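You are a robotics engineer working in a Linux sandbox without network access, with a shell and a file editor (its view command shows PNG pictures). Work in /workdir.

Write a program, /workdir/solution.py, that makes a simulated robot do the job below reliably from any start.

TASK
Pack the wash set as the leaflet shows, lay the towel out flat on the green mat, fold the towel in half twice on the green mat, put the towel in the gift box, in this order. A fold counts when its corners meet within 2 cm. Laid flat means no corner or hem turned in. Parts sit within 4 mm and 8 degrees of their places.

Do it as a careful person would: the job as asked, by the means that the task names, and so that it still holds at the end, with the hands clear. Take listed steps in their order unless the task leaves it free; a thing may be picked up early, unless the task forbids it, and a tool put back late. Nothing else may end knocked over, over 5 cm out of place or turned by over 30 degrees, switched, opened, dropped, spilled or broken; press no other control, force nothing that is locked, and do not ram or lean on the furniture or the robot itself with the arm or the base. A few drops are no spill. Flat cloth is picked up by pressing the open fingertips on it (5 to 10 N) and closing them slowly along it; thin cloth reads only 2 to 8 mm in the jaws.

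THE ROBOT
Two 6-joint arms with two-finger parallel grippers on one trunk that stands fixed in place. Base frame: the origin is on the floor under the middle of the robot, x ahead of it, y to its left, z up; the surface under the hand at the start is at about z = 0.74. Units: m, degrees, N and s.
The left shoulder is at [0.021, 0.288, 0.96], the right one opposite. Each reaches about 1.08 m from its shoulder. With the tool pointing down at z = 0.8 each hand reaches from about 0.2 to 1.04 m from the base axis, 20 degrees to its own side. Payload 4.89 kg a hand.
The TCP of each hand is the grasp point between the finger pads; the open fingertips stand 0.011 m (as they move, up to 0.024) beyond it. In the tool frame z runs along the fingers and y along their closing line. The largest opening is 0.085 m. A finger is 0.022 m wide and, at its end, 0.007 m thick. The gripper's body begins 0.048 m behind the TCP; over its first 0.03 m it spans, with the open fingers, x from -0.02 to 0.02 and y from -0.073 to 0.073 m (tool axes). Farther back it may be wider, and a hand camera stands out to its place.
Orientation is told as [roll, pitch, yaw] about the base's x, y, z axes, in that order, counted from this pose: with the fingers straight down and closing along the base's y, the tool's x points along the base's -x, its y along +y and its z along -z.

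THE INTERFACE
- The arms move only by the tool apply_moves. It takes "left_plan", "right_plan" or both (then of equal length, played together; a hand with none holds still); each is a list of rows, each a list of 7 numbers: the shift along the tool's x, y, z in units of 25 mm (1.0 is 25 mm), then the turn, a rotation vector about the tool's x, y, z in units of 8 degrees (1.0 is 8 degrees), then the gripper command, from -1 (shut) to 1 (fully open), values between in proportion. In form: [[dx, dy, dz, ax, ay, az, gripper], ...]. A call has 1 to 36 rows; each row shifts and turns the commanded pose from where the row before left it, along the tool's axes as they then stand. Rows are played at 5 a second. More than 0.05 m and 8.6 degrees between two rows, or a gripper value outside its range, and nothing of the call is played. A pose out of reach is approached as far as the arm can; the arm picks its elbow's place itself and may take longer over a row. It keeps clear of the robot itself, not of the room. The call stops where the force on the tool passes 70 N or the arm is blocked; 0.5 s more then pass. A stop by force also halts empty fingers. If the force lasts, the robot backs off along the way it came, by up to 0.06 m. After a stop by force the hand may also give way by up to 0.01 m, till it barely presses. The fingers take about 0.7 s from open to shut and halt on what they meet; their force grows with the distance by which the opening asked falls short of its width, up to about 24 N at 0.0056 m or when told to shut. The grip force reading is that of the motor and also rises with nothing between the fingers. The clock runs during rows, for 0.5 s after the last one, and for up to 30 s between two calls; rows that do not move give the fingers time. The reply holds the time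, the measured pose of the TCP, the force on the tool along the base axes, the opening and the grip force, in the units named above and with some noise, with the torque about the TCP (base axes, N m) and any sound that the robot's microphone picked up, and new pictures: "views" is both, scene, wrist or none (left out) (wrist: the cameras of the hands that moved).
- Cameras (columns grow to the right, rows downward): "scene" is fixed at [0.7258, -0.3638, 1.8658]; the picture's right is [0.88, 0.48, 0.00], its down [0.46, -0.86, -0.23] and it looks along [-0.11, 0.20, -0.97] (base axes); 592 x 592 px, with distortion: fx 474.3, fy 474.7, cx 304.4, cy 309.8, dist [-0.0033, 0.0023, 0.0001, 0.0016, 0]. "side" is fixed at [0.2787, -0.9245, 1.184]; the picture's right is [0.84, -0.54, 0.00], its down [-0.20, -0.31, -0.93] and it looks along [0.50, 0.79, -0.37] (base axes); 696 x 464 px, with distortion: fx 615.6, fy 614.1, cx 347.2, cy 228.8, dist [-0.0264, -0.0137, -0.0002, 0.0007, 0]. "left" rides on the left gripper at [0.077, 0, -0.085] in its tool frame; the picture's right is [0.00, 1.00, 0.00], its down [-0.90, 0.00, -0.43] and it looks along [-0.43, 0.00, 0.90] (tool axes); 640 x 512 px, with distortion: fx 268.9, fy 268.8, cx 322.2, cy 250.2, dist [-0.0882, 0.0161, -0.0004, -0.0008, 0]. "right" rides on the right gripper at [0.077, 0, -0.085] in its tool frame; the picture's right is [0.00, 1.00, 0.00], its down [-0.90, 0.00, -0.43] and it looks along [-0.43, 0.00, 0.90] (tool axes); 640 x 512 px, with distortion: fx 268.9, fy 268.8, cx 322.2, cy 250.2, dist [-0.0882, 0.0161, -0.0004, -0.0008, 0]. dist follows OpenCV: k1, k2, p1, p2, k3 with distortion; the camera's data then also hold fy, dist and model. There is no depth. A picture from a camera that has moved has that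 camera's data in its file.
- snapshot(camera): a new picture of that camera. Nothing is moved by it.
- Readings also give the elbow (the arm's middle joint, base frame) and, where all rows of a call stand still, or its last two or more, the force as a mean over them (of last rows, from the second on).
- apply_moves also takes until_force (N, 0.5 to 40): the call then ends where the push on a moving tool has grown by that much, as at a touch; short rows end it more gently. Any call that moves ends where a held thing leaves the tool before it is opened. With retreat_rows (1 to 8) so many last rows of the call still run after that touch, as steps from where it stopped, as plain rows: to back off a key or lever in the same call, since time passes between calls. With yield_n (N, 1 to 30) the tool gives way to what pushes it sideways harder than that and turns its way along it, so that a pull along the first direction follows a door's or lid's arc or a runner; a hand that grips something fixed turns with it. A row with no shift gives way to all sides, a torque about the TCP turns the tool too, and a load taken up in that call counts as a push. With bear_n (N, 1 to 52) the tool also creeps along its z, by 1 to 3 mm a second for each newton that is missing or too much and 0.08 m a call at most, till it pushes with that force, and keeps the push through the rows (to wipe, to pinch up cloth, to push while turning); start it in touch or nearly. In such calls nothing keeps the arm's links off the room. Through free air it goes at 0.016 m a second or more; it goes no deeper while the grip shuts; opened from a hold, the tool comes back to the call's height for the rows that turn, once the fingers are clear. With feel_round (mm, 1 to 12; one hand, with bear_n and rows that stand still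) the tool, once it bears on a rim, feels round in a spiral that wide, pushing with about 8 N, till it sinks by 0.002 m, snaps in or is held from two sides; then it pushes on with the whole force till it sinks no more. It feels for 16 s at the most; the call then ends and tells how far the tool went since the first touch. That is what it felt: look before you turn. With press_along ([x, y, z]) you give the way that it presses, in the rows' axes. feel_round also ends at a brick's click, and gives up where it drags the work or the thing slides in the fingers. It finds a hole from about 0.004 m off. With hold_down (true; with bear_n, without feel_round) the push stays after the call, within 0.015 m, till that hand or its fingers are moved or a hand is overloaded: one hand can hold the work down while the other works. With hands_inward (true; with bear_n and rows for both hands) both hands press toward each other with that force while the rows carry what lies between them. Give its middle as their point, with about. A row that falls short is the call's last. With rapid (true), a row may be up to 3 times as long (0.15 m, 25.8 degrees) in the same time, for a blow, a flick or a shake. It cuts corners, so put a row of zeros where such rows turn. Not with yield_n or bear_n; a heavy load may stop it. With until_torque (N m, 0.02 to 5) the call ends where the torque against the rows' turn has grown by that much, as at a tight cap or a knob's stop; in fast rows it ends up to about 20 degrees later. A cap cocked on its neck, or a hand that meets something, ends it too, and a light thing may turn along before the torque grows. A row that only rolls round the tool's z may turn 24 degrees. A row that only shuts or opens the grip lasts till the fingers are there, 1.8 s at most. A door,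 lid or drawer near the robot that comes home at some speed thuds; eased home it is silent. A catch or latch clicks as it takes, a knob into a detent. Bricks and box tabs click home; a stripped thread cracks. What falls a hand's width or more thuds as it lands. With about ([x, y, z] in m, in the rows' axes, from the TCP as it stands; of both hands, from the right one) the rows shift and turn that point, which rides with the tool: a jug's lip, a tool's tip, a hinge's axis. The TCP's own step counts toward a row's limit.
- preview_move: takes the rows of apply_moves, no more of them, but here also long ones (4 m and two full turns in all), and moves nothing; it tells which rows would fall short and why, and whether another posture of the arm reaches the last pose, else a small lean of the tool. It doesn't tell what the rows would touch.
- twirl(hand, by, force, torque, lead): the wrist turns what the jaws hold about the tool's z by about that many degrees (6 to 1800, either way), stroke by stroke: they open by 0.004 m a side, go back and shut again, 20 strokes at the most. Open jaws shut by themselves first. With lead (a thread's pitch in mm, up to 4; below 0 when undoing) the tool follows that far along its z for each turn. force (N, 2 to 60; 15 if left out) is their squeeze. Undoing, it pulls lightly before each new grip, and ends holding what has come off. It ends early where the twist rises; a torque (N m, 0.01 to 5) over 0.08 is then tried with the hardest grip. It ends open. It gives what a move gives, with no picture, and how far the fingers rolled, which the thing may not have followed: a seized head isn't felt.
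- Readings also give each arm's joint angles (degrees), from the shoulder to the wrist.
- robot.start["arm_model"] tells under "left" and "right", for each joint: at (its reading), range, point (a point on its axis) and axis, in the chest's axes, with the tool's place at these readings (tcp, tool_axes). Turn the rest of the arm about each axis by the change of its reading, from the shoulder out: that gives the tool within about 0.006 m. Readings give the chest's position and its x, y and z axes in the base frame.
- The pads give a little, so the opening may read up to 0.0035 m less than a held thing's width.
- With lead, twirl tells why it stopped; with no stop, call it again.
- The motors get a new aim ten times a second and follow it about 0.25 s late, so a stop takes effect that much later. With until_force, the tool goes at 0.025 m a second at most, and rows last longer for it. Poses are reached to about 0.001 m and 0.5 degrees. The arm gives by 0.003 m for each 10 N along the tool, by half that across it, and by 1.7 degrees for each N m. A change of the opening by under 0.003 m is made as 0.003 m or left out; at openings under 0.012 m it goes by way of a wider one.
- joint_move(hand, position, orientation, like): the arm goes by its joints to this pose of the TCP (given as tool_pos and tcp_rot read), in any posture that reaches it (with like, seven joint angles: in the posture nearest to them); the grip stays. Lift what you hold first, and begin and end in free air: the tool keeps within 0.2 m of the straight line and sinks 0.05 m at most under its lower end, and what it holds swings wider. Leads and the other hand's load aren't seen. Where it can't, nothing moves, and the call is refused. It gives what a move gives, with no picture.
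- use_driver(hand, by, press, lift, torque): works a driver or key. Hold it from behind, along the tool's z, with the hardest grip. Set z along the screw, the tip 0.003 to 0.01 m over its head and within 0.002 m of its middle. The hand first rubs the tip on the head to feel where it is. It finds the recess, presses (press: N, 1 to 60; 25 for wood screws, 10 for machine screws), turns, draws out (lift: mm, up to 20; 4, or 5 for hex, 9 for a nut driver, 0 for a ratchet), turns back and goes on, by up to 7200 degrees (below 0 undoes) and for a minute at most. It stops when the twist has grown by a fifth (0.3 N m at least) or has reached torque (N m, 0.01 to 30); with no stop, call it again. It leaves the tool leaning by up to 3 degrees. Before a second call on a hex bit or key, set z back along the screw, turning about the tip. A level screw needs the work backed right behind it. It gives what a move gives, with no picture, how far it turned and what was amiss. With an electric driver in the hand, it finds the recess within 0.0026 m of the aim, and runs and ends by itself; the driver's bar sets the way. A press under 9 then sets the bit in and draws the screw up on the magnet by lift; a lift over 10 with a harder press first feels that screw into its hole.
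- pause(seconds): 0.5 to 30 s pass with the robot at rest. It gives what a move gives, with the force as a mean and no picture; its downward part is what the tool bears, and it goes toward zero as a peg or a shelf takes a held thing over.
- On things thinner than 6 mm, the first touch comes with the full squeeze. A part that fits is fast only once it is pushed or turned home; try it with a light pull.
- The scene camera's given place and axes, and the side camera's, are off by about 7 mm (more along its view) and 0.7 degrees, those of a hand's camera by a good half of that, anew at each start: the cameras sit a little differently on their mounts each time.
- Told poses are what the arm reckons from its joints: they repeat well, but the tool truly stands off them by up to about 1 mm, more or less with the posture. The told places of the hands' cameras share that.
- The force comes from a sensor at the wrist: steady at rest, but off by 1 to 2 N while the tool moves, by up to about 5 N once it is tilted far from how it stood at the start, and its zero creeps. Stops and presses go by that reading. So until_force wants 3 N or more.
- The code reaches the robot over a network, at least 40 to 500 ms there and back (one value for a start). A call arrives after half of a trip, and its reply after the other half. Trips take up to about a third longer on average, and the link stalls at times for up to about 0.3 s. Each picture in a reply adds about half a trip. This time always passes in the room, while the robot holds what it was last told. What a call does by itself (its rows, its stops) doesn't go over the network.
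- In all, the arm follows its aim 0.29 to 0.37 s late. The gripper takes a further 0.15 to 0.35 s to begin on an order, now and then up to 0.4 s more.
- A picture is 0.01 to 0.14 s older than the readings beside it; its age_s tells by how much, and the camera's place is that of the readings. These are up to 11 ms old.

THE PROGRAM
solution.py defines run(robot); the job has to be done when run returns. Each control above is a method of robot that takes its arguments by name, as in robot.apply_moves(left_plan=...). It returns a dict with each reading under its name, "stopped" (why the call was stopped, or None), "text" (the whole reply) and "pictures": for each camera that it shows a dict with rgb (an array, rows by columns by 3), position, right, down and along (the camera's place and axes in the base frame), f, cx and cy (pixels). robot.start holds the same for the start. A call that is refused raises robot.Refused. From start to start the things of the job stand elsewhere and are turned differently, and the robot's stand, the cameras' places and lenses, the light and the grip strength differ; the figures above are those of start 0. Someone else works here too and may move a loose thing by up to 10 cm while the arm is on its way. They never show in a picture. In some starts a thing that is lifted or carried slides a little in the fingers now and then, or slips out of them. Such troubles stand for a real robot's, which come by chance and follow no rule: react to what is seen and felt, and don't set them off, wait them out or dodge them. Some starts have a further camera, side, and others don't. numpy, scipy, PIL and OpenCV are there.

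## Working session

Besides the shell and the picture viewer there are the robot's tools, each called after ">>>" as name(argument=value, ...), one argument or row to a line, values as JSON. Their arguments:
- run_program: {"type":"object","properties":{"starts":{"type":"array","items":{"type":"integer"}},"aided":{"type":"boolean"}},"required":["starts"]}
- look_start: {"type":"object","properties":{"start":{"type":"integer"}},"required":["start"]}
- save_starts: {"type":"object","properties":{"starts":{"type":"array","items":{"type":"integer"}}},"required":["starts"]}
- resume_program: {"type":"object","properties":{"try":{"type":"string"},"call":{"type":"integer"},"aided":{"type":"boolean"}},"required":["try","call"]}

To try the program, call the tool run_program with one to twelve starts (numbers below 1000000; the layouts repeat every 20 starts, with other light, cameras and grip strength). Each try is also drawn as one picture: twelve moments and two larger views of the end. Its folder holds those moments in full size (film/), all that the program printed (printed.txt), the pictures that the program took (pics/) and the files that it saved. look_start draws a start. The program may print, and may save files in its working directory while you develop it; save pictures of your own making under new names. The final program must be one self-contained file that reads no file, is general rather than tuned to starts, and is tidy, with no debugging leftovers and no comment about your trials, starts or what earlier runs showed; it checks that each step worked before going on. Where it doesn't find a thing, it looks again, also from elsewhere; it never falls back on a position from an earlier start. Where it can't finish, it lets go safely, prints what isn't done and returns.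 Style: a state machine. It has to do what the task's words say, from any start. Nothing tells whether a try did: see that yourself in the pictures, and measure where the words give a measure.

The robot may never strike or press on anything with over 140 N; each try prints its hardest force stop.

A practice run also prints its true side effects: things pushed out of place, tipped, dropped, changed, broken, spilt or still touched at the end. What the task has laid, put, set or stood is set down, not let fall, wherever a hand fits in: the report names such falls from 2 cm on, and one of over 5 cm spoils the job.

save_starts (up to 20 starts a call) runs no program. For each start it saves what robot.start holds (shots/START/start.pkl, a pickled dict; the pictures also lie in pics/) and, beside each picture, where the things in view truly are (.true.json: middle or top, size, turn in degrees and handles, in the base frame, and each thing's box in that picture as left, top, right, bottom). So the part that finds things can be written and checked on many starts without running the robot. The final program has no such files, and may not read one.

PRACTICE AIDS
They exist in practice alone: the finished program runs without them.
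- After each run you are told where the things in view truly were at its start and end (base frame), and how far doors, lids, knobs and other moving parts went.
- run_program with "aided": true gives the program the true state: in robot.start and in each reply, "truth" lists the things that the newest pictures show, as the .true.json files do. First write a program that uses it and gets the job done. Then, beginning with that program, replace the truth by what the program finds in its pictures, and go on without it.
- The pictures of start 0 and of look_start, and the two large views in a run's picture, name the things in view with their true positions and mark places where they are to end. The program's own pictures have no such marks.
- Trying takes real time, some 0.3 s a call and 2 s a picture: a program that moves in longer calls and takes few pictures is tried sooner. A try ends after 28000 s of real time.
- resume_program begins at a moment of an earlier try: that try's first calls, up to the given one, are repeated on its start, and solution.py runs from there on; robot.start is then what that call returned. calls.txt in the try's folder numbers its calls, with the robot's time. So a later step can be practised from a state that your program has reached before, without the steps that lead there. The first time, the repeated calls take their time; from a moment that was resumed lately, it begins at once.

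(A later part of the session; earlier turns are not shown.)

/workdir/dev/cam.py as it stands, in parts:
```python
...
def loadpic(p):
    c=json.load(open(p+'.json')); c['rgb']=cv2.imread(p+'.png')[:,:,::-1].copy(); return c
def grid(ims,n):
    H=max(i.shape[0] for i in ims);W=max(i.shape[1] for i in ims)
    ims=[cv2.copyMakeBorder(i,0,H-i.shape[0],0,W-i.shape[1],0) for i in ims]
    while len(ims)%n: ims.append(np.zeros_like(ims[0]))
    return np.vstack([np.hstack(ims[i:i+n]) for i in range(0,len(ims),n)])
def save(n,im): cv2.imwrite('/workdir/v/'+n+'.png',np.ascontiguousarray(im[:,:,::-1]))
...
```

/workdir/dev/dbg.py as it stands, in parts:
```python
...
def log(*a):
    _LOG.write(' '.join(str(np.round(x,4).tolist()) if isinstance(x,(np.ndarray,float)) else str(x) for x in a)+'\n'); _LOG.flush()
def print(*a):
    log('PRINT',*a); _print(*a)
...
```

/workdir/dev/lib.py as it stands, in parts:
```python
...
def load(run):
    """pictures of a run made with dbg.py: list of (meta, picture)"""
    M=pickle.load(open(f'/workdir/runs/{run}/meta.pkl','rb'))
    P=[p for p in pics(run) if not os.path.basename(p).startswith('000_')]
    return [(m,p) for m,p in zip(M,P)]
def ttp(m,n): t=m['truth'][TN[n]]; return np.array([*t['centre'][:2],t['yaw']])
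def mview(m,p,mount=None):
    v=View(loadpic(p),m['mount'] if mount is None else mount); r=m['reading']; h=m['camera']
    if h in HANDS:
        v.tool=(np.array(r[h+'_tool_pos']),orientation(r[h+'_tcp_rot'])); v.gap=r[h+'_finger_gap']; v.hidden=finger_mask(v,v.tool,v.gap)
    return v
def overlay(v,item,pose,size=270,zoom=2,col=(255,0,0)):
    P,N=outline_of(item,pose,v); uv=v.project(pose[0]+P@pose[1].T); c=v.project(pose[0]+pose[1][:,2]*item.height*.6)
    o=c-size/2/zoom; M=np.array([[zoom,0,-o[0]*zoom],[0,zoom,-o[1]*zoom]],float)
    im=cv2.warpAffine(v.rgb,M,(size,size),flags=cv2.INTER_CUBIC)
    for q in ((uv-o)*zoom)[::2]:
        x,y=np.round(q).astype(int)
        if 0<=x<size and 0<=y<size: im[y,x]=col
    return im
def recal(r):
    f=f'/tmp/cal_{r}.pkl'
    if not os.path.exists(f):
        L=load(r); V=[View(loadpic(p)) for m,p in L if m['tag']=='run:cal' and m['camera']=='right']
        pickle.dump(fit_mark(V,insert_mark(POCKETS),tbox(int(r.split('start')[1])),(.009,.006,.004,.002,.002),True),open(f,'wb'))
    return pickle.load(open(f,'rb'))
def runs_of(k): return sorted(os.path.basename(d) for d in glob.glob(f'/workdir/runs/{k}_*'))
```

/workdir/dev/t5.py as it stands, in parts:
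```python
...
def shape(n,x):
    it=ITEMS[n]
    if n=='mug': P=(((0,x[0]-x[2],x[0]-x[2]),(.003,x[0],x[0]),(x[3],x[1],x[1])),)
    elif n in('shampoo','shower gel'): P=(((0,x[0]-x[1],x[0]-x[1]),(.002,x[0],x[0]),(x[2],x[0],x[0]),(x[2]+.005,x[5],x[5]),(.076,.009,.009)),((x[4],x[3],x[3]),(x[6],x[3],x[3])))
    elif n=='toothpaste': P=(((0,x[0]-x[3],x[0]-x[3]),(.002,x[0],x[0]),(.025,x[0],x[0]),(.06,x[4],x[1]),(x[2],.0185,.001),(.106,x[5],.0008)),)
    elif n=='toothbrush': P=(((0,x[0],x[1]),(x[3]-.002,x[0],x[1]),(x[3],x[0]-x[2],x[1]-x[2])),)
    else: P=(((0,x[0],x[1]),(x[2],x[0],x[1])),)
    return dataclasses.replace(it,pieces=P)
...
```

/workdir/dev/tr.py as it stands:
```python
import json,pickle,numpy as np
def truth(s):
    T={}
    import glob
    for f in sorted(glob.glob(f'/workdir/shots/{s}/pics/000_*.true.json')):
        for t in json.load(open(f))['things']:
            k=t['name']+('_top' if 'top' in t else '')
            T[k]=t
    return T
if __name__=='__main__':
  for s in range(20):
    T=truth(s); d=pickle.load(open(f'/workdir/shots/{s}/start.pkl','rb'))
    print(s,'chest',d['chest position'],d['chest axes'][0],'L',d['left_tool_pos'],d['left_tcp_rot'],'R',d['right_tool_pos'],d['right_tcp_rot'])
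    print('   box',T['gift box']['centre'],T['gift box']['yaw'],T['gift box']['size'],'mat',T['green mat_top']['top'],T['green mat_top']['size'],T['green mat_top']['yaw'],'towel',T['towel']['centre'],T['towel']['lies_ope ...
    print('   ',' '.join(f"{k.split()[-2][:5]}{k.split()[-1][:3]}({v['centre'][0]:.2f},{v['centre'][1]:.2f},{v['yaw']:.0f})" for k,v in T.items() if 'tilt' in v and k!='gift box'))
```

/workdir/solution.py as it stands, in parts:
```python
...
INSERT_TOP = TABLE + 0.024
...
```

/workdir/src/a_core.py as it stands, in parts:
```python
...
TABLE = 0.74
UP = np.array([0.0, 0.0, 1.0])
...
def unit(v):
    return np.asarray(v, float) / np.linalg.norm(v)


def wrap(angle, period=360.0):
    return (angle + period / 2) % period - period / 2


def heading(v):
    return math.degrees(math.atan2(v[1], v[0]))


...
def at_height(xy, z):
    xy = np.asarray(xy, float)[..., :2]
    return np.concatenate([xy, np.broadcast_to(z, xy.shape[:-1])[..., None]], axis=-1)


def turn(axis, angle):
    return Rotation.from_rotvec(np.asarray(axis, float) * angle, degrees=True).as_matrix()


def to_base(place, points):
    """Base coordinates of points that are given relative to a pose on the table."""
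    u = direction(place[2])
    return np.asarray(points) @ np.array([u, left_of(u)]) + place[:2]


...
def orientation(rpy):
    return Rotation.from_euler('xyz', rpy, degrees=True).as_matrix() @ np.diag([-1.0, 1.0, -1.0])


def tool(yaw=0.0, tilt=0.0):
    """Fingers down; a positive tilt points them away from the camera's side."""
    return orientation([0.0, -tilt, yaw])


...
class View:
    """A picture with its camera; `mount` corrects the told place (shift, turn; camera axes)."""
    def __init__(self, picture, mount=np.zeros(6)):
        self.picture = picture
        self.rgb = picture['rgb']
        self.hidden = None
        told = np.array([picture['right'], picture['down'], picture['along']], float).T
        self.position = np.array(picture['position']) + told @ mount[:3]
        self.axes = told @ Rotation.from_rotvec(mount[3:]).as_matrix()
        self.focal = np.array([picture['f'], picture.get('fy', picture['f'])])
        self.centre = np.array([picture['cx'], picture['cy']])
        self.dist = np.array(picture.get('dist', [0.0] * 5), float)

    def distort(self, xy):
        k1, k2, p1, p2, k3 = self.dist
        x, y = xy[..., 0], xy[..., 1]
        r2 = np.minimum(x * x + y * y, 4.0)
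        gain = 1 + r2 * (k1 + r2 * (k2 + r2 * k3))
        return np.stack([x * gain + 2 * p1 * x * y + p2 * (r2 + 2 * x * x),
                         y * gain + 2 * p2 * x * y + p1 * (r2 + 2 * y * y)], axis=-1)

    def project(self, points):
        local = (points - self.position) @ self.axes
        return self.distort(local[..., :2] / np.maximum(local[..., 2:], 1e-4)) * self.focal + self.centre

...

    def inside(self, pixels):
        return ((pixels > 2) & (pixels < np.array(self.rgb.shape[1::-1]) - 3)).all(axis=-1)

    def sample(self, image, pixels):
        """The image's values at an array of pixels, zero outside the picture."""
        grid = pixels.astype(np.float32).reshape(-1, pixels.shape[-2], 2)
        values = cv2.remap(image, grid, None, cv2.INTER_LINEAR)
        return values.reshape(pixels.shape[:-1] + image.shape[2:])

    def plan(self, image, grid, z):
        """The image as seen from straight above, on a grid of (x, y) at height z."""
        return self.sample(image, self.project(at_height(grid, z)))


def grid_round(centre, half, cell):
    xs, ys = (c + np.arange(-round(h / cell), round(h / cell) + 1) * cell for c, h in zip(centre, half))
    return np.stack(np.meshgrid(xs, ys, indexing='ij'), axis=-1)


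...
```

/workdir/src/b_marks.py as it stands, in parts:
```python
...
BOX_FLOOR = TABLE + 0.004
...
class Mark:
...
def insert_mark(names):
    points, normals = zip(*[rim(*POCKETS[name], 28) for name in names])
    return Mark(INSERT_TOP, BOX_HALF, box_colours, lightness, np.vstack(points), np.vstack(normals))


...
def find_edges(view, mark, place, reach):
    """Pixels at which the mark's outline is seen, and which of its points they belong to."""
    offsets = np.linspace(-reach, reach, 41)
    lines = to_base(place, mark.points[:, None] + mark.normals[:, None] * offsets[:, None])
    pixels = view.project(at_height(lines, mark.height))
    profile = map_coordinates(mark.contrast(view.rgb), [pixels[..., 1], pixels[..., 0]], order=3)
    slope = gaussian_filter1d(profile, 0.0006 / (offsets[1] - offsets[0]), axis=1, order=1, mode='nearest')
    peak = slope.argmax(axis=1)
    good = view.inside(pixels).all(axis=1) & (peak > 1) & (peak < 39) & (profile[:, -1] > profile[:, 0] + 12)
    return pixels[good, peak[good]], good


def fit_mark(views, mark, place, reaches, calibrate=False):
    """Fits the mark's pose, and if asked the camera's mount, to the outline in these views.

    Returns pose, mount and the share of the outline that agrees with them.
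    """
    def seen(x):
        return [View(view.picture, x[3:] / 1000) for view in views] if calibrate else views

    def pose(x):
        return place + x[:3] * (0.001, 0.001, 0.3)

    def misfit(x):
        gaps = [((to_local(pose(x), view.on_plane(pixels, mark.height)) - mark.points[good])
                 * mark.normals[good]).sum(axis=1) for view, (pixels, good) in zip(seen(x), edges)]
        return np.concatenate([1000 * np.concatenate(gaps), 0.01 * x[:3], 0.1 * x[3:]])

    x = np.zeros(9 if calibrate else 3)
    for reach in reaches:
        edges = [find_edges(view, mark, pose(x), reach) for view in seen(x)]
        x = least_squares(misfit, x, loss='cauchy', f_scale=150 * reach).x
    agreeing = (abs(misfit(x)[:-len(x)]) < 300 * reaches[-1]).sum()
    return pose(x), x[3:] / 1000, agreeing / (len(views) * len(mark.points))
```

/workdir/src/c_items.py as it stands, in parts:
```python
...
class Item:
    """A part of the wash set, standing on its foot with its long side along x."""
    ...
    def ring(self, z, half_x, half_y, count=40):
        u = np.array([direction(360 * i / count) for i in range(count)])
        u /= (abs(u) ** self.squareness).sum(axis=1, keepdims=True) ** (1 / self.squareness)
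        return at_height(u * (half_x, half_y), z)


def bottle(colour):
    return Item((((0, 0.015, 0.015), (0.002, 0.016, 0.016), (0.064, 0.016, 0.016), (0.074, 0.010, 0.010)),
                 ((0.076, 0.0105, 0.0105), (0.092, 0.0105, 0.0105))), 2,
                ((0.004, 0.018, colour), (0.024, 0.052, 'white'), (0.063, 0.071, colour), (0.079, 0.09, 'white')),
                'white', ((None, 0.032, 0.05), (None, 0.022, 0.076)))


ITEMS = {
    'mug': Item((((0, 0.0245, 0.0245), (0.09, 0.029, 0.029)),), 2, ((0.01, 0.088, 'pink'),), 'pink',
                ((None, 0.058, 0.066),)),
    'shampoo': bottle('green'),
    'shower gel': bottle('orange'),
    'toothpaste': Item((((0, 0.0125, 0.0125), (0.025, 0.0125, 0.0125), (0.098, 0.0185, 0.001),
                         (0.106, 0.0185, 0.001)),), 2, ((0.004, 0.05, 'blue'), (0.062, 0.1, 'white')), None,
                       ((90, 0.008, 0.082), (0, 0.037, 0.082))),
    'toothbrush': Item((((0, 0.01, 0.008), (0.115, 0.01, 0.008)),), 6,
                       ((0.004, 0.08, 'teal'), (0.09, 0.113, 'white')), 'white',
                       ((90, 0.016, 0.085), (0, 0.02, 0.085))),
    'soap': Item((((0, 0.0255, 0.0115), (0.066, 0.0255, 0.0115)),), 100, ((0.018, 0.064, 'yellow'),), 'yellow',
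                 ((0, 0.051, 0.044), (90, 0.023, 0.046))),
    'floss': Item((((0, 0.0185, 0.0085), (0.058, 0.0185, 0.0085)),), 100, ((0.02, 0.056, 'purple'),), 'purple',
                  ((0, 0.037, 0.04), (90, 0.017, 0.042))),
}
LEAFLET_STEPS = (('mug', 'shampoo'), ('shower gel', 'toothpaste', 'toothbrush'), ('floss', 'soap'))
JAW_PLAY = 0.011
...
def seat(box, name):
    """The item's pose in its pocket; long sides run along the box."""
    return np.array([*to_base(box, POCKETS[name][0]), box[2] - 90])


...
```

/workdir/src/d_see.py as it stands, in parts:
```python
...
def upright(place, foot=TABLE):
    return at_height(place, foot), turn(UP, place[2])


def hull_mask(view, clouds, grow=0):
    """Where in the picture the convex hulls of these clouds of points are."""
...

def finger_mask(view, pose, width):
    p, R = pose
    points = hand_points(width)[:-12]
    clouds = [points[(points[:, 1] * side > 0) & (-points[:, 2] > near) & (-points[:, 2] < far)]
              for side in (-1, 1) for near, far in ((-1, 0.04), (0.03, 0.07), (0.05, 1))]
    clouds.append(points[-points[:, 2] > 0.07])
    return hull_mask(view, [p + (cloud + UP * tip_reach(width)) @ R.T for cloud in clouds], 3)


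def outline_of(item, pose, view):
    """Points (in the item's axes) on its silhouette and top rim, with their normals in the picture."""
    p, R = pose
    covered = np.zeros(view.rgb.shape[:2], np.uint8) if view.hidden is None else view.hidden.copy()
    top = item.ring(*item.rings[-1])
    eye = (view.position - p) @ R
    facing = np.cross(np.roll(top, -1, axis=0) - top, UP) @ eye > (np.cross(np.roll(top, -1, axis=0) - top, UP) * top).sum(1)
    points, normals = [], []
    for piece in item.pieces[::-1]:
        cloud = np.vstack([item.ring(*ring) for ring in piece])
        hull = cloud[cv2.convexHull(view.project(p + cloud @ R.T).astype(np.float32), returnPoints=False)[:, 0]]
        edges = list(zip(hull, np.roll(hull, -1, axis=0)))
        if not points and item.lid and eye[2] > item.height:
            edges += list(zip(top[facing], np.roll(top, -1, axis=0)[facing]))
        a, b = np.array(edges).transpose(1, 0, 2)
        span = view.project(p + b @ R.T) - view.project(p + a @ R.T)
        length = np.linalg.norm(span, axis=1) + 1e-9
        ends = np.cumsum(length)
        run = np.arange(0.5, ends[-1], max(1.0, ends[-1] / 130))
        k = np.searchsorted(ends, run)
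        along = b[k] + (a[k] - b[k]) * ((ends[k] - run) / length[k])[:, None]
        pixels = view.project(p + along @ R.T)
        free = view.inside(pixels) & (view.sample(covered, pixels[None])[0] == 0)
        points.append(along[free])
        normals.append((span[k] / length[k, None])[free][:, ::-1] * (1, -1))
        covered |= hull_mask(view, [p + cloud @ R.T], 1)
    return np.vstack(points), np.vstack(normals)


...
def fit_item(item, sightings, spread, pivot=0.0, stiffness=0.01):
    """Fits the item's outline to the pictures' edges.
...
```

```bash
cd /workdir/src; python3 - <<'E'
p='c_items.py'; s=open(p).read()
a=s.index("def bottle"); b=s.index("LEAFLET_STEPS")
s=s[:a]+'''def bottle(colour):
    body = ((0, 0.015, 0.015), (0.002, 0.016, 0.016), (0.069, 0.016, 0.016), (0.075, 0.013, 0.013))
    cap = ((0.078, 0.0108, 0.0108), (0.092, 0.0108, 0.0108))
    bands = ((0.006, 0.018, colour), (0.026, 0.056, 'white'), (0.067, 0.075, colour), (0.08, 0.09, 'white'))
    return Item((body, cap), 2, bands, 'white', ((None, 0.032, 0.046), (None, 0.0216, 0.079)))


ITEMS = {
    'shampoo': bottle('green'),
    'mug': Item((((0, 0.0238, 0.0238), (0.003, 0.025, 0.025), (0.09, 0.029, 0.029)),), 2,
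                ((0.01, 0.088, 'pink'),), 'pink', ((None, 0.058, 0.066),)),
    'shower gel': bottle('orange'),
    'toothpaste': Item((((0, 0.0122, 0.0122), (0.025, 0.0125, 0.0125), (0.06, 0.0145, 0.0086),
                         (0.106, 0.018, 0.0008)),), 2, ((0.004, 0.05, 'blue'), (0.062, 0.1, 'white')), None,
                       ((90, 0.009, 0.082), (0, 0.036, 0.082))),
    'toothbrush': Item((((0, 0.0097, 0.008), (0.113, 0.0097, 0.008), (0.115, 0.009, 0.0073)),), 6,
                       ((0.004, 0.08, 'teal'), (0.09, 0.113, 'white')), 'white',
                       ((90, 0.016, 0.085), (0, 0.02, 0.085))),
    'floss': Item((((0, 0.0183, 0.0084), (0.058, 0.0183, 0.0084)),), 100, ((0.02, 0.056, 'purple'),), 'purple',
                  ((0, 0.037, 0.036), (90, 0.017, 0.04))),
    'soap': Item((((0, 0.0253, 0.0115), (0.066, 0.0253, 0.0115)),), 100, ((0.018, 0.064, 'yellow'),), 'yellow',
                 ((0, 0.051, 0.044), (90, 0.023, 0.046))),
}
'''+s[b:]
s=s.replace("(('mug', 'shampoo'),","(('shampoo', 'mug'),")
open(p,'w').write(s)
p='b_marks.py'; s=open(p).read()
s=s.replace("""    good = view.inside(pixels).all(axis=1) & (peak > 1) & (peak < 39) & (profile[:, -1] > profile[:, 0] + 12)
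""","""    good = view.shows(pixels).all(axis=1) & (peak > 1) & (peak < 39) & (profile[:, -1] > profile[:, 0] + 12)
""")
s=s.replace("[View(view.picture, x[3:] / 1000) for view in views] if calibrate else views","[view.remounted(x[3:] / 1000) for view in views] if calibrate else views")
s=s.replace("""    Returns pose, mount and the share of the outline that agrees with them.""","""    Returns pose, mount and the share of the outline in sight that agrees with them.""")
s=s.replace("""    return pose(x), x[3:] / 1000, agreeing / (len(views) * len(mark.points))""","""    outline = at_height(to_base(pose(x), mark.points), mark.height)
    in_sight = sum(view.shows(view.project(outline)[None]).sum() for view in seen(x))
    return pose(x), x[3:] / 1000, agreeing / max(in_sight, 8)""")
s=s.replace("0.01 * x[:3], 0.1 * x[3:]","(0.02, 0.02, 0.02 if calibrate else 0.2) * x[:3], 0.1 * x[3:]")
open(p,'w').write(s)
p='a_core.py'; s=open(p).read()
s=s.replace("        self.hidden = None\n","        self.hidden = np.zeros(self.rgb.shape[:2], np.uint8)\n")
s=s.replace("""    def distort(self""","""    def remounted(self, mount):
        view = View(self.picture, mount)
        view.hidden = self.hidden
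        return view

    def distort(self""")
s=s.replace("""    def inside(self, pixels):
        return ((pixels > 2) & (pixels < np.array(self.rgb.shape[1::-1]) - 3)).all(axis=-1)
""","""    def shows(self, pixels):
        \"\"\"Which of these pixels lie in the picture with nothing known in front of them.\"\"\"
        inside = ((pixels > 2) & (pixels < np.array(self.rgb.shape[1::-1]) - 3)).all(axis=-1)
        return inside & (self.sample(self.hidden, pixels) == 0)
""")
open(p,'w').write(s)
p='d_see.py'; s=open(p).read()
s=s.replace("covered = np.zeros(view.rgb.shape[:2], np.uint8) if view.hidden is None else view.hidden.copy()","covered = np.zeros_like(view.hidden)")
s=s.replace("""    facing = np.cross(np.roll(top, -1, axis=0) - top, UP) @ eye > (np.cross(np.roll(top, -1, axis=0) - top, UP) * top).sum(1)
""","""    facing = (np.cross(np.roll(top, -1, axis=0) - top, UP) * (eye - top)).sum(axis=1) > 0
""")
s=s.replace("""        pixels = view.project(p + along @ R.T)
        free = view.inside(pixels) & (view.sample(covered, pixels[None])[0] == 0)
""","""        pixels = view.project(p + along @ R.T)[None]
        free = (view.shows(pixels) & (view.sample(covered, pixels) == 0))[0]
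""")
s=s.replace("def finger_mask","""def body_of(item, pose):
    return [pose[0] + np.vstack([item.ring(*ring) for ring in piece]) @ pose[1].T for piece in item.pieces]


def finger_mask""")
open(p,'w').write(s)
E
cd ../dev; cat > t6.py <<'E'
from lib import *
ims=[]
OLD=('mug','shampoo','shower gel','toothpaste','toothbrush','floss','soap')
for r in runs_of('008'):
    L=load(r); box,mount,_=recal(r); m0=[m for m,p in L if m['tag']=='run:survey'][-1]; txt=open(f'/workdir/runs/{r}/log.txt').read(); o=[]
    def get(t): return [mview(m,p,mount) for m,p in L if m['tag']=='run:'+t][0]
    for j,n in enumerate(OLD):
        it=ITEMS[n]; g,li,ov,cl=[get(t+' '+n) for t in ('gripped','lifted','over','close')]
        pose=upright(ttp(m0,n)); p,R=g.tool; t=R.T@(pose[0]-p); t[1]=0; Q=R.T@pose[1]
        if it.is_round: Q=R.T@turn(UP,heading(R[:,0]))
        W=lambda v:(v.tool[0]+v.tool[1]@t,v.tool[1]@Q)
        along=abs(Q[0,0])>.7
        sp=[1.5,.7,.5,.7,1,0] if along else [.7,1.5,.5,1,.7,0]
        if not it.is_round: sp[5]=1 if n!='toothpaste' else 3
        (sh,sp_),q=fit_item(it,[(v,W(v)) for v in (li,ov)],sp,pivot=it.height-.015,stiffness=.004)
        t=t+Q@sh; Q=Q@sp_
        for v in (ov,):
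            v0=v.hidden.copy(); v.hidden=v.hidden|hull_mask(v,body_of(it,W(v))+[c for k in OLD[:j] for c in body_of(ITEMS[k],upright(seat(box,k),BOX_FLOOR))],2)
            box,_,qb=fit_mark([v],insert_mark(OLD[j:]),box,(.005,.003,.002,.0015)); v.hidden=v0
        m=[x for x in L if x[0]['tag']=='run:close '+n][0][0]
        e=cl.tool[1].T@at_height(W(cl)[0][:2]-seat(box,n)[:2],0)*1000
        d=float(txt.split('DEPTH1 '+n+' ')[1].split()[0])
        o.append(f"{n[-5:]} {'ok ' if d>10 else 'BLK'} {e[0]:+.1f},{e[1]:+.1f} z{sh[2]*1000:+.1f} t{np.degrees(np.arccos(W(cl)[1][2,2])):.1f} {q:.2f}/{qb:.2f}")
        if r[-2:] in('20','33','38'): ims.append(overlay(ov,it,W(ov),270,1.6))
    print(r[-2:],' | '.join(o))
save('a',grid(ims,7))
E
python3 t6.py
```

```text
20 mug ok  +2.0,-1.2 z-1.1 t2.7 0.53/0.97 | ampoo ok  +1.0,-0.4 z-0.3 t0.9 0.43/0.99 | r gel ok  +0.7,-0.0 z-0.4 t0.9 0.47/0.98 | paste BLK -1.1,+0.9 z-0.2 t1.7 0.42/0.97 | brush BLK -1.5,-0.9 z-1.5 t0.2 0.48/0.92 | floss ok  -1.3,+0.9 z-1.1 t0.6 0.50/0.98 | soap ok  -0.7,+1.2 z-1.6 t1.2 0.46/1.00
22 mug ok  +2.7,+1.1 z-0.6 t2.4 0.50/0.99 | ampoo ok  +1.2,-0.8 z-0.1 t1.0 0.41/0.99 | r gel ok  +0.4,+0.5 z-0.0 t0.7 0.48/0.99 | paste ok  -0.5,+0.3 z+0.1 t0.4 0.45/0.98 | brush BLK -0.8,-1.2 z-0.9 t0.9 0.46/1.00 | floss BLK +0.9,+0.1 z-0.9 t1.5 0.46/1.00 | soap ok  -0.4,-0.7 z-1.3 t0.9 0.48/1.00
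26 mug ok  +0.0,+1.6 z-2.4 t3.2 0.49/0.98 | ampoo ok  +0.9,-0.1 z-0.1 t1.1 0.48/0.94 | r gel ok  -0.3,+0.1 z-0.2 t1.0 0.50/0.97 | paste ok  -0.2,+0.7 z-0.3 t0.8 0.46/0.97 | brush ok  -0.5,+0.6 z-0.6 t0.7 0.47/1.00 | floss ok  -1.4,-0.3 z-3.3 t0.8 0.57/1.00 | soap ok  -1.0,+0.4 z+0.0 t0.7 0.41/1.00
27 mug ok  +1.3,-0.5 z-1.0 t3.2 0.57/0.94 | ampoo ok  -1.1,-0.4 z+0.0 t0.4 0.43/0.92 | r gel ok  +0.6,-1.6 z-0.4 t0.1 0.53/0.97 | paste ok  -1.2,+0.9 z-4.3 t1.1 0.54/0.93 | brush BLK +0.1,+0.2 z-0.1 t1.0 0.59/0.87 | floss BLK -1.6,-1.2 z-0.4 t1.3 0.52/0.97 | soap BLK +1.1,-2.1 z-0.0 t0.6 0.53/0.91
30 mug ok  +0.4,+1.5 z-1.6 t2.6 0.54/0.99 | ampoo ok  +0.0,+0.3 z+0.0 t0.5 0.46/0.98 | r gel ok  -0.3,+0.1 z-0.3 t0.7 0.50/0.98 | paste ok  -5.3,+0.4 z+0.1 t3.3 0.46/0.98 | brush ok  -0.5,-0.2 z-0.5 t0.4 0.48/0.92 | floss ok  -0.8,-0.2 z-0.6 t0.6 0.46/1.00 | soap BLK +0.6,+1.4 z-0.1 t1.0 0.53/1.00
31 mug ok  -0.2,+0.8 z-0.5 t1.9 0.52/0.98 | ampoo ok  +1.8,+1.3 z+0.4 t1.6 0.41/0.99 | r gel ok  -0.4,-0.8 z-0.6 t0.4 0.45/0.98 | paste ok  -0.3,+0.8 z-1.9 t2.1 0.50/0.89 | brush ok  -0.8,+0.5 z-0.5 t0.5 0.48/0.97 | floss ok  -1.3,-0.4 z-3.4 t1.3 0.58/0.95 | soap ok  +0.3,+0.5 z-0.0 t0.6 0.41/1.00
33 mug BLK +2.0,+0.6 z-1.4 t2.5 0.57/0.89 | ampoo BLK +3.0,+2.2 z-0.2 t0.8 0.45/0.89 | r gel BLK -2.3,+1.1 z-0.1 t1.0 0.52/0.96 | paste BLK +3.5,+0.4 z+0.1 t0.3 0.50/0.85 | brush BLK +3.6,+1.5 z-0.1 t0.5 0.56/0.81 | floss BLK +0.1,-0.6 z-1.6 t0.3 0.51/0.98 | soap ok  -0.4,-0.2 z-1.7 t1.3 0.50/1.00
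38 mug ok  -0.0,+0.3 z-1.7 t2.8 0.50/0.99 | ampoo BLK +1.3,-1.1 z-0.1 t0.6 0.43/0.97 | r gel BLK -1.8,+0.2 z-0.1 t1.1 0.50/0.99 | paste BLK +1.3,+1.7 z-0.2 t1.6 0.45/0.98 | brush BLK +0.7,+1.3 z-0.3 t1.0 0.48/0.97 | floss BLK -2.2,-0.4 z-0.2 t0.4 0.52/0.96 | soap BLK -3.9,+1.5 z-0.9 t1.2 0.51/1.00
```

```bash
cd /workdir/dev; cat > t7.py <<'E'
from lib import *
import re
A=[];B=[]
for r in runs_of('008'):
    T=open(f'/workdir/runs/{r}/log.txt').read().split('\n')
    def P(l): return np.array(eval(re.search(r' r p=(\[.*?\])',l).group(1))),orientation(eval(re.search(r' r=(\[.*?\])',l).group(1)))
    for i,l in enumerate(T):
        if l.startswith('settled') and 'close' in T[i+1]:
            e=np.array(eval(l[8:])); seq=[]; j=i-1
            while '[settle]' in T[j]: seq.append(P(T[j])); j-=1
            seq.append(P(T[j])); seq=seq[::-1]
            b=[(p+R[:,2]*.09)*1000 for p,R in seq]; tgt=b[-1]+e
            for u,v in zip(b,b[1:]): A.append(tgt-u);B.append(v-u)
            k=[x for x in T[i:i+8] if '[run]' in x][0]
A=np.array(A);B=np.array(B)
for k in range(3): print('slope',(A[:,k]@B[:,k])/(A[:,k]@A[:,k]),'sd cmd',A[:,k].std(),'resid',(B-A)[:,k].std())
print(np.round(np.c_[A,B][:14],1))
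E
python3 t7.py; sed -n 1,14p ../runs/008_start20/texts.txt | cut -c1-200; grep -m2 "stopped" ../runs/008_start20/texts.txt
```

```text
slope 1.1905694873070745 sd cmd 0.4167942228070643 resid 0.3988752305133956
slope 1.345163608599653 sd cmd 0.49236705844513207 resid 0.4492861385719398
slope 1.3724121109804306 sd cmd 0.4169353241794301 resid 0.4049188652756446
[[-0.  -0.6  0.3  0.1  0.   0.1]
 [-0.1 -0.6  0.2 -0.3 -1.1 -0.1]
 [ 0.2  0.5  0.3  0.4 -0.5  0.8]
 [ 0.1  0.8  0.6 -0.3  1.   1. ]
 [ 0.4 -0.2 -0.4  0.   0.  -0.2]
 [ 0.4 -0.2 -0.2  0.6 -0.9 -0.2]
 [ 0.5  0.7  0.3  0.8  0.9 -0.3]
 [-0.3 -0.2  0.6  0.  -0.1  0.7]
 [-0.3 -0.1 -0.1 -0.1  0.  -0.1]
 [-0.4  0.7 -0.5 -0.8  1.  -1.3]
 [ 0.4 -0.3  0.8  0.2 -0.1  1.2]
 [ 0.2 -0.2 -0.4  0.4 -0.8 -0.2]
 [ 0.7  0.5 -0.3  0.6  0.1 -0.6]
 [ 0.1  0.4  0.3  0.7  0.8 -0.2]]
t: 3.4
left_tool_pos: [0.4191, 0.5502, 1.0801]
left_tcp_rot: [-0.3, 0.0, 0.1]
left_force: [0.2, -0.3, 0.0]
left_ft_torque: [0.07, 0.0, 0.0]
left_finger_gap: 0.0853
left_grip_force: 0.1
left_joint angles: [-40.6, -18.0, 0.0, 114.2, 96.0, 89.7, -40.5]
left_elbow: [-0.0349, 0.3288, 1.3639]
right_tool_pos: [0.6737, -0.3728, 0.9993]
right_tcp_rot: [0.0, 0.0, -0.1]
right_force: [-0.1, -0.5, 1.8]
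right_ft_torque: [0.07, -0.02, 0.0]
right_finger_gap: 0.0853
stopped in row 8 (right hand): the force on the tool changed by as much as was asked; the commanded pose now lies on the row's line, as far along as the tool got
stopped in row 8 (right hand): the force on the tool changed by as much as was asked; the commanded pose now lies on the row's line, as far along as the tool got
```

```bash
cd /workdir/src
cat >> d_see.py <<'E'
# Middle and spread of each colour as log(red/green), log(blue/green), counted from the insert's.
COLOURS = {
    'pink': ((0.44, 0.14), (0.1, 0.11)), 'green': ((-0.6, -0.55), (0.3, 0.22)),
    'orange': ((0.6, -0.9), (0.17, 0.35)), 'blue': ((-0.2, 0.6), (0.22, 0.25)),
    'purple': ((0.12, 0.56), (0.08, 0.16)), 'teal': ((-0.8, 0.04), (0.25, 0.07)),
    'yellow': ((0.05, -0.48), (0.05, 0.09)), 'white': ((-0.03, 0.05), (0.07, 0.11)),
}


def chroma(rgb):
    level = np.log(np.asarray(rgb, np.float32) + 5)
    return level[..., ::2] - level[..., 1:2]


def likeness(view, colour, white):
    middle, spread = COLOURS[colour]
    off = (chroma(cv2.GaussianBlur(view.rgb, (0, 0), 0.8)) - white - middle) / spread
    return np.exp(-0.5 * np.square(off).sum(axis=-1) ** 2 / 4).astype(np.float32)


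def skin(item):
    """Points on the item's surface, their normals, and which of them are white."""
    rings = item.rings
    rows = []
    for low, high, colour in item.bands:
        for z in np.linspace(low, high, max(2, round((high - low) / 0.012))):
            half = [np.interp(z, rings[:, 0], rings[:, k]) for k in (1, 2)]
            for point in item.ring(z, *half, count=12):
                slope = np.sign(point[:2]) * abs(point[:2] / half) ** (min(item.squareness, 6) - 1) / half
                rows.append((point * (0.92, 0.92, 1), at_height(unit(slope), 0.0), colour == 'white'))
    if item.lid:
        rows += [(point, UP, item.lid == 'white') for point in item.ring(*rings[-1] * (1, 0.7, 0.7), count=6)]
    return [np.array(column) for column in zip(*rows)]


class Finder:
    """Looks for an item by its colours in a set of views."""

    def __init__(self, item, views, white):
        self.item, self.views = item, views
        self.skin = skin(item)
        self.maps = [np.dstack([likeness(view, colour, white) for colour in (item.bands[0][2], 'white')])
                     for view in views]

    def match(self, feet, R):
        """How well the item, turned by R, would fit the colours with its foot at each place."""
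        points, normals, is_white = self.skin
        normals = normals @ R.T
        points = feet[:, None] + points @ R.T
        sums = np.zeros((2, 3, len(feet)))
        for view, maps in zip(self.views, self.maps):
            rays = view.position - points
            facing = (rays * normals).sum(axis=-1) / np.linalg.norm(rays, axis=-1)
            on, beside = view.project(points), view.project(points + 0.006 * normals)
            front, flank = np.maximum(facing, 0) * view.shows(on), (abs(facing) < 0.3) * view.shows(beside)
            own = view.sample(maps, on)
            for k, (weight, value) in enumerate(((front * ~is_white, own[..., 0]), (front * is_white, own[..., 1]),
                                                 (flank * ~is_white, view.sample(maps, beside)[..., 0]))):
                sums[:, k] += (weight * value).sum(axis=1), weight.sum(axis=1)
        tinted, white, spill = sums[0] / (sums[1] + 0.3)
        return (tinted - 0.7 * spill) * (0.4 + 0.6 * white if is_white.any() else 1.0)

    def refine(self, pose, reach):
        """Fits a pose that rests on the table to the edges; returns it with its merit (up to 1)."""
        p, R = pose
        level = np.round(abs(R[2]))
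        spread = [*(reach * (1 - level)), *(0 if self.item.is_round and level[2] else 3 * reach) * level]
        (shift, spin), edges = fit_item(self.item, [(view, pose) for view in self.views], spread,
                                        self.item.height / 2, 0.002)
        pose = (p + R @ shift, R @ spin)
        return pose, edges * max(self.match(pose[0][None], pose[1])[0], 0) ** 0.5

    def search(self, spots, attitudes):
        """The best pose with the item's middle over one of the spots; attitudes are (R, middle's height)."""
        guesses = []
        for R, height in attitudes:
            feet = at_height(spots, TABLE + height) - R[:, 2] * self.item.height / 2
            scores = self.match(feet, R)
            guesses.append((scores.max(), feet[scores.argmax()], R))
        guesses.sort(key=lambda guess: -guess[0])
        return max((self.refine(guess[1:], 3.0) for guess in guesses[:3]), key=lambda found: found[1])

    def standing(self, spots):
        low, high, _ = max(band for band in self.item.bands if band[2] != 'white')
        seen = np.mean([view.plan(maps[..., 0], spots, TABLE + (low + high) / 2)
                        for view, maps in zip(self.views, self.maps)], axis=0)
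        likely = cv2.blur(seen, (7, 7)) - 0.8 * cv2.blur(seen, (25, 25))
        spots = spots.reshape(-1, 2)[np.argsort(-likely.ravel())[:1200]]
        yaws = (0,) if self.item.is_round else range(0, 180, 15)
        return self.search(spots, [(turn(UP, yaw), self.item.height / 2) for yaw in yaws])


E
cd ../dev; cat >> lib.py <<'E'
def white_of(r):
    L=load(r); box,mount,_=recal(r); v=View(loadpic([p for m,p in L if m['tag']=='run:cal'][3]),mount)
    return chroma(np.median(v.plan(v.rgb,grid_round(box[:2]+[.03,-.11],(.008,.04),.002),INSERT_TOP).reshape(-1,3),0))
E
cat > t8.py <<'E'
from lib import *
ims=[]
for r in runs_of('008')[int(sys.argv[1])::2]:
    L=load(r); box,mount,_=recal(r); m0=[m for m,p in L if m['tag']=='run:survey'][-1]; W=white_of(r); o=[]
    V=[mview(m,p,mount) for m,p in L if m['tag']=='run:survey']; t=time.time()
    for n,it in ITEMS.items():
        F=Finder(it,V,W); P=ttp(m0,n)
        pose,q=F.standing(grid_round(box[:2]+[-.09,-.03],(.22,.38),.003))
        hv=[mview(m,p,mount) for m,p in L if m['tag']=='run:hover '+n][0]
        p2,q2=Finder(it,[hv],W).refine(pose,2)
        dv=[mview(m,p,mount) for m,p in L if m['tag']=='run:lifted '+n][0]
        e=(pose[0][:2]-P[:2])*1000
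        o.append(f"{n[-5:]} {e[0]:+.0f},{e[1]:+.0f},{0 if it.is_round else wrap(heading(pose[1][:,0])-P[2],180):+.0f} {q:.2f}/{F.match(pose[0][None],pose[1])[0]:.2f} {q2:.2f}")
    print(r[-2:],round(time.time()-t),' | '.join(o))
E
(python3 t8.py 0 >/tmp/o1 & python3 t8.py 1 > /tmp/o2; wait); cat /tmp/o1 /tmp/o2
```

```text
20 9 ampoo -1,-0,+0 0.34/0.46 0.32 | mug -1,-2,+0 0.36/0.60 0.31 | r gel -1,-1,+0 0.31/0.55 0.29 | paste -1,-1,+1 0.27/0.35 0.31 | brush -0,-1,-2 0.29/0.42 0.42 | floss -0,-2,+0 0.38/0.57 0.42 | soap -1,-1,-1 0.39/0.64 0.31
26 10 ampoo -1,-0,+0 0.34/0.44 0.35 | mug -0,+0,+0 0.35/0.60 0.39 | r gel +0,+0,+0 0.38/0.58 0.34 | paste -0,+1,+0 0.34/0.50 0.35 | brush -0,+1,-0 0.37/0.48 0.46 | floss -0,+0,+0 0.45/0.71 0.45 | soap -0,+0,+0 0.41/0.61 0.35
30 10 ampoo -1,+1,+0 0.36/0.47 0.38 | mug +1,+1,+0 0.33/0.50 0.35 | r gel +1,+0,+0 0.40/0.67 0.31 | paste +0,+1,-0 0.29/0.44 0.27 | brush +0,+1,-1 0.32/0.50 0.42 | floss -1,+1,+2 0.41/0.71 0.44 | soap -0,+0,+1 0.33/0.53 0.38
33 10 ampoo -1,+1,+0 0.43/0.58 0.39 | mug +2,-14,+0 0.18/0.54 0.20 | r gel -1,+1,+0 0.44/0.69 0.38 | paste -12,-134,-17 0.07/0.09 0.00 | brush -1,+1,-2 0.41/0.55 0.33 | floss -1,+1,-1 0.42/0.68 0.44 | soap -61,+262,+13 0.08/0.24 0.00
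22 10 ampoo -1,-0,+0 0.30/0.35 0.34 | mug -0,+1,+0 0.36/0.64 0.33 | r gel -1,+0,+0 0.31/0.45 0.28 | paste -0,+1,-1 0.39/0.60 0.35 | brush -1,+1,+0 0.41/0.66 0.40 | floss -1,+1,-0 0.33/0.61 0.38 | soap +148,-458,+33 0.03/0.17 0.00
27 7 ampoo -0,-2,+0 0.27/0.25 0.40 | mug +0,-2,+0 0.39/0.64 0.37 | r gel +0,-1,+0 0.39/0.64 0.35 | paste -1,-3,+1 0.31/0.38 0.16 | brush -0,-2,+3 0.25/0.26 0.21 | floss -1,-1,-2 0.29/0.41 0.48 | soap +158,-500,+90 0.03/0.29 0.00
31 9 ampoo +1,-2,+0 0.22/0.21 0.28 | mug +0,+2,+0 0.38/0.71 0.37 | r gel +1,+2,+0 0.35/0.54 0.32 | paste +1,+0,-1 0.36/0.64 0.33 | brush +1,+1,-1 0.37/0.55 0.48 | floss +1,+1,-2 0.37/0.58 0.42 | soap +1,+0,+0 0.38/0.59 0.41
38 9 ampoo -0,-1,+0 0.41/0.55 0.36 | mug +3,-2,+0 0.37/0.85 0.33 | r gel +0,-1,+0 0.40/0.68 0.36 | paste +0,+0,-1 0.41/0.64 0.36 | brush +0,-0,-3 0.36/0.55 0.44 | floss +0,-0,+1 0.38/0.62 0.44 | soap +1,-0,-1 0.34/0.64 0.35
```

```bash
cd /workdir/dev; python3 - <<'E'
from lib import *
ims=[]
for r in ('008_start22','008_start27','008_start33'):
    L=load(r); box,mount,_=recal(r); W=white_of(r); print(W)
    V=[mview(m,p,mount) for m,p in L if m['tag']=='run:survey']
    for v in V: im=v.rgb.copy(); im[v.hidden>0]//=2; ims.append(im[:380])
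    ims.append(np.dstack([likeness(V[1],c,W) for c in ('yellow','blue','pink')])[:380].__mul__(255).astype(np.uint8))
save('a',grid(ims,3))
E
```

```text
[ 0.08586121 -0.16454935]
[ 0.0560894  -0.16705418]
[ 0.04706764 -0.11477518]
```

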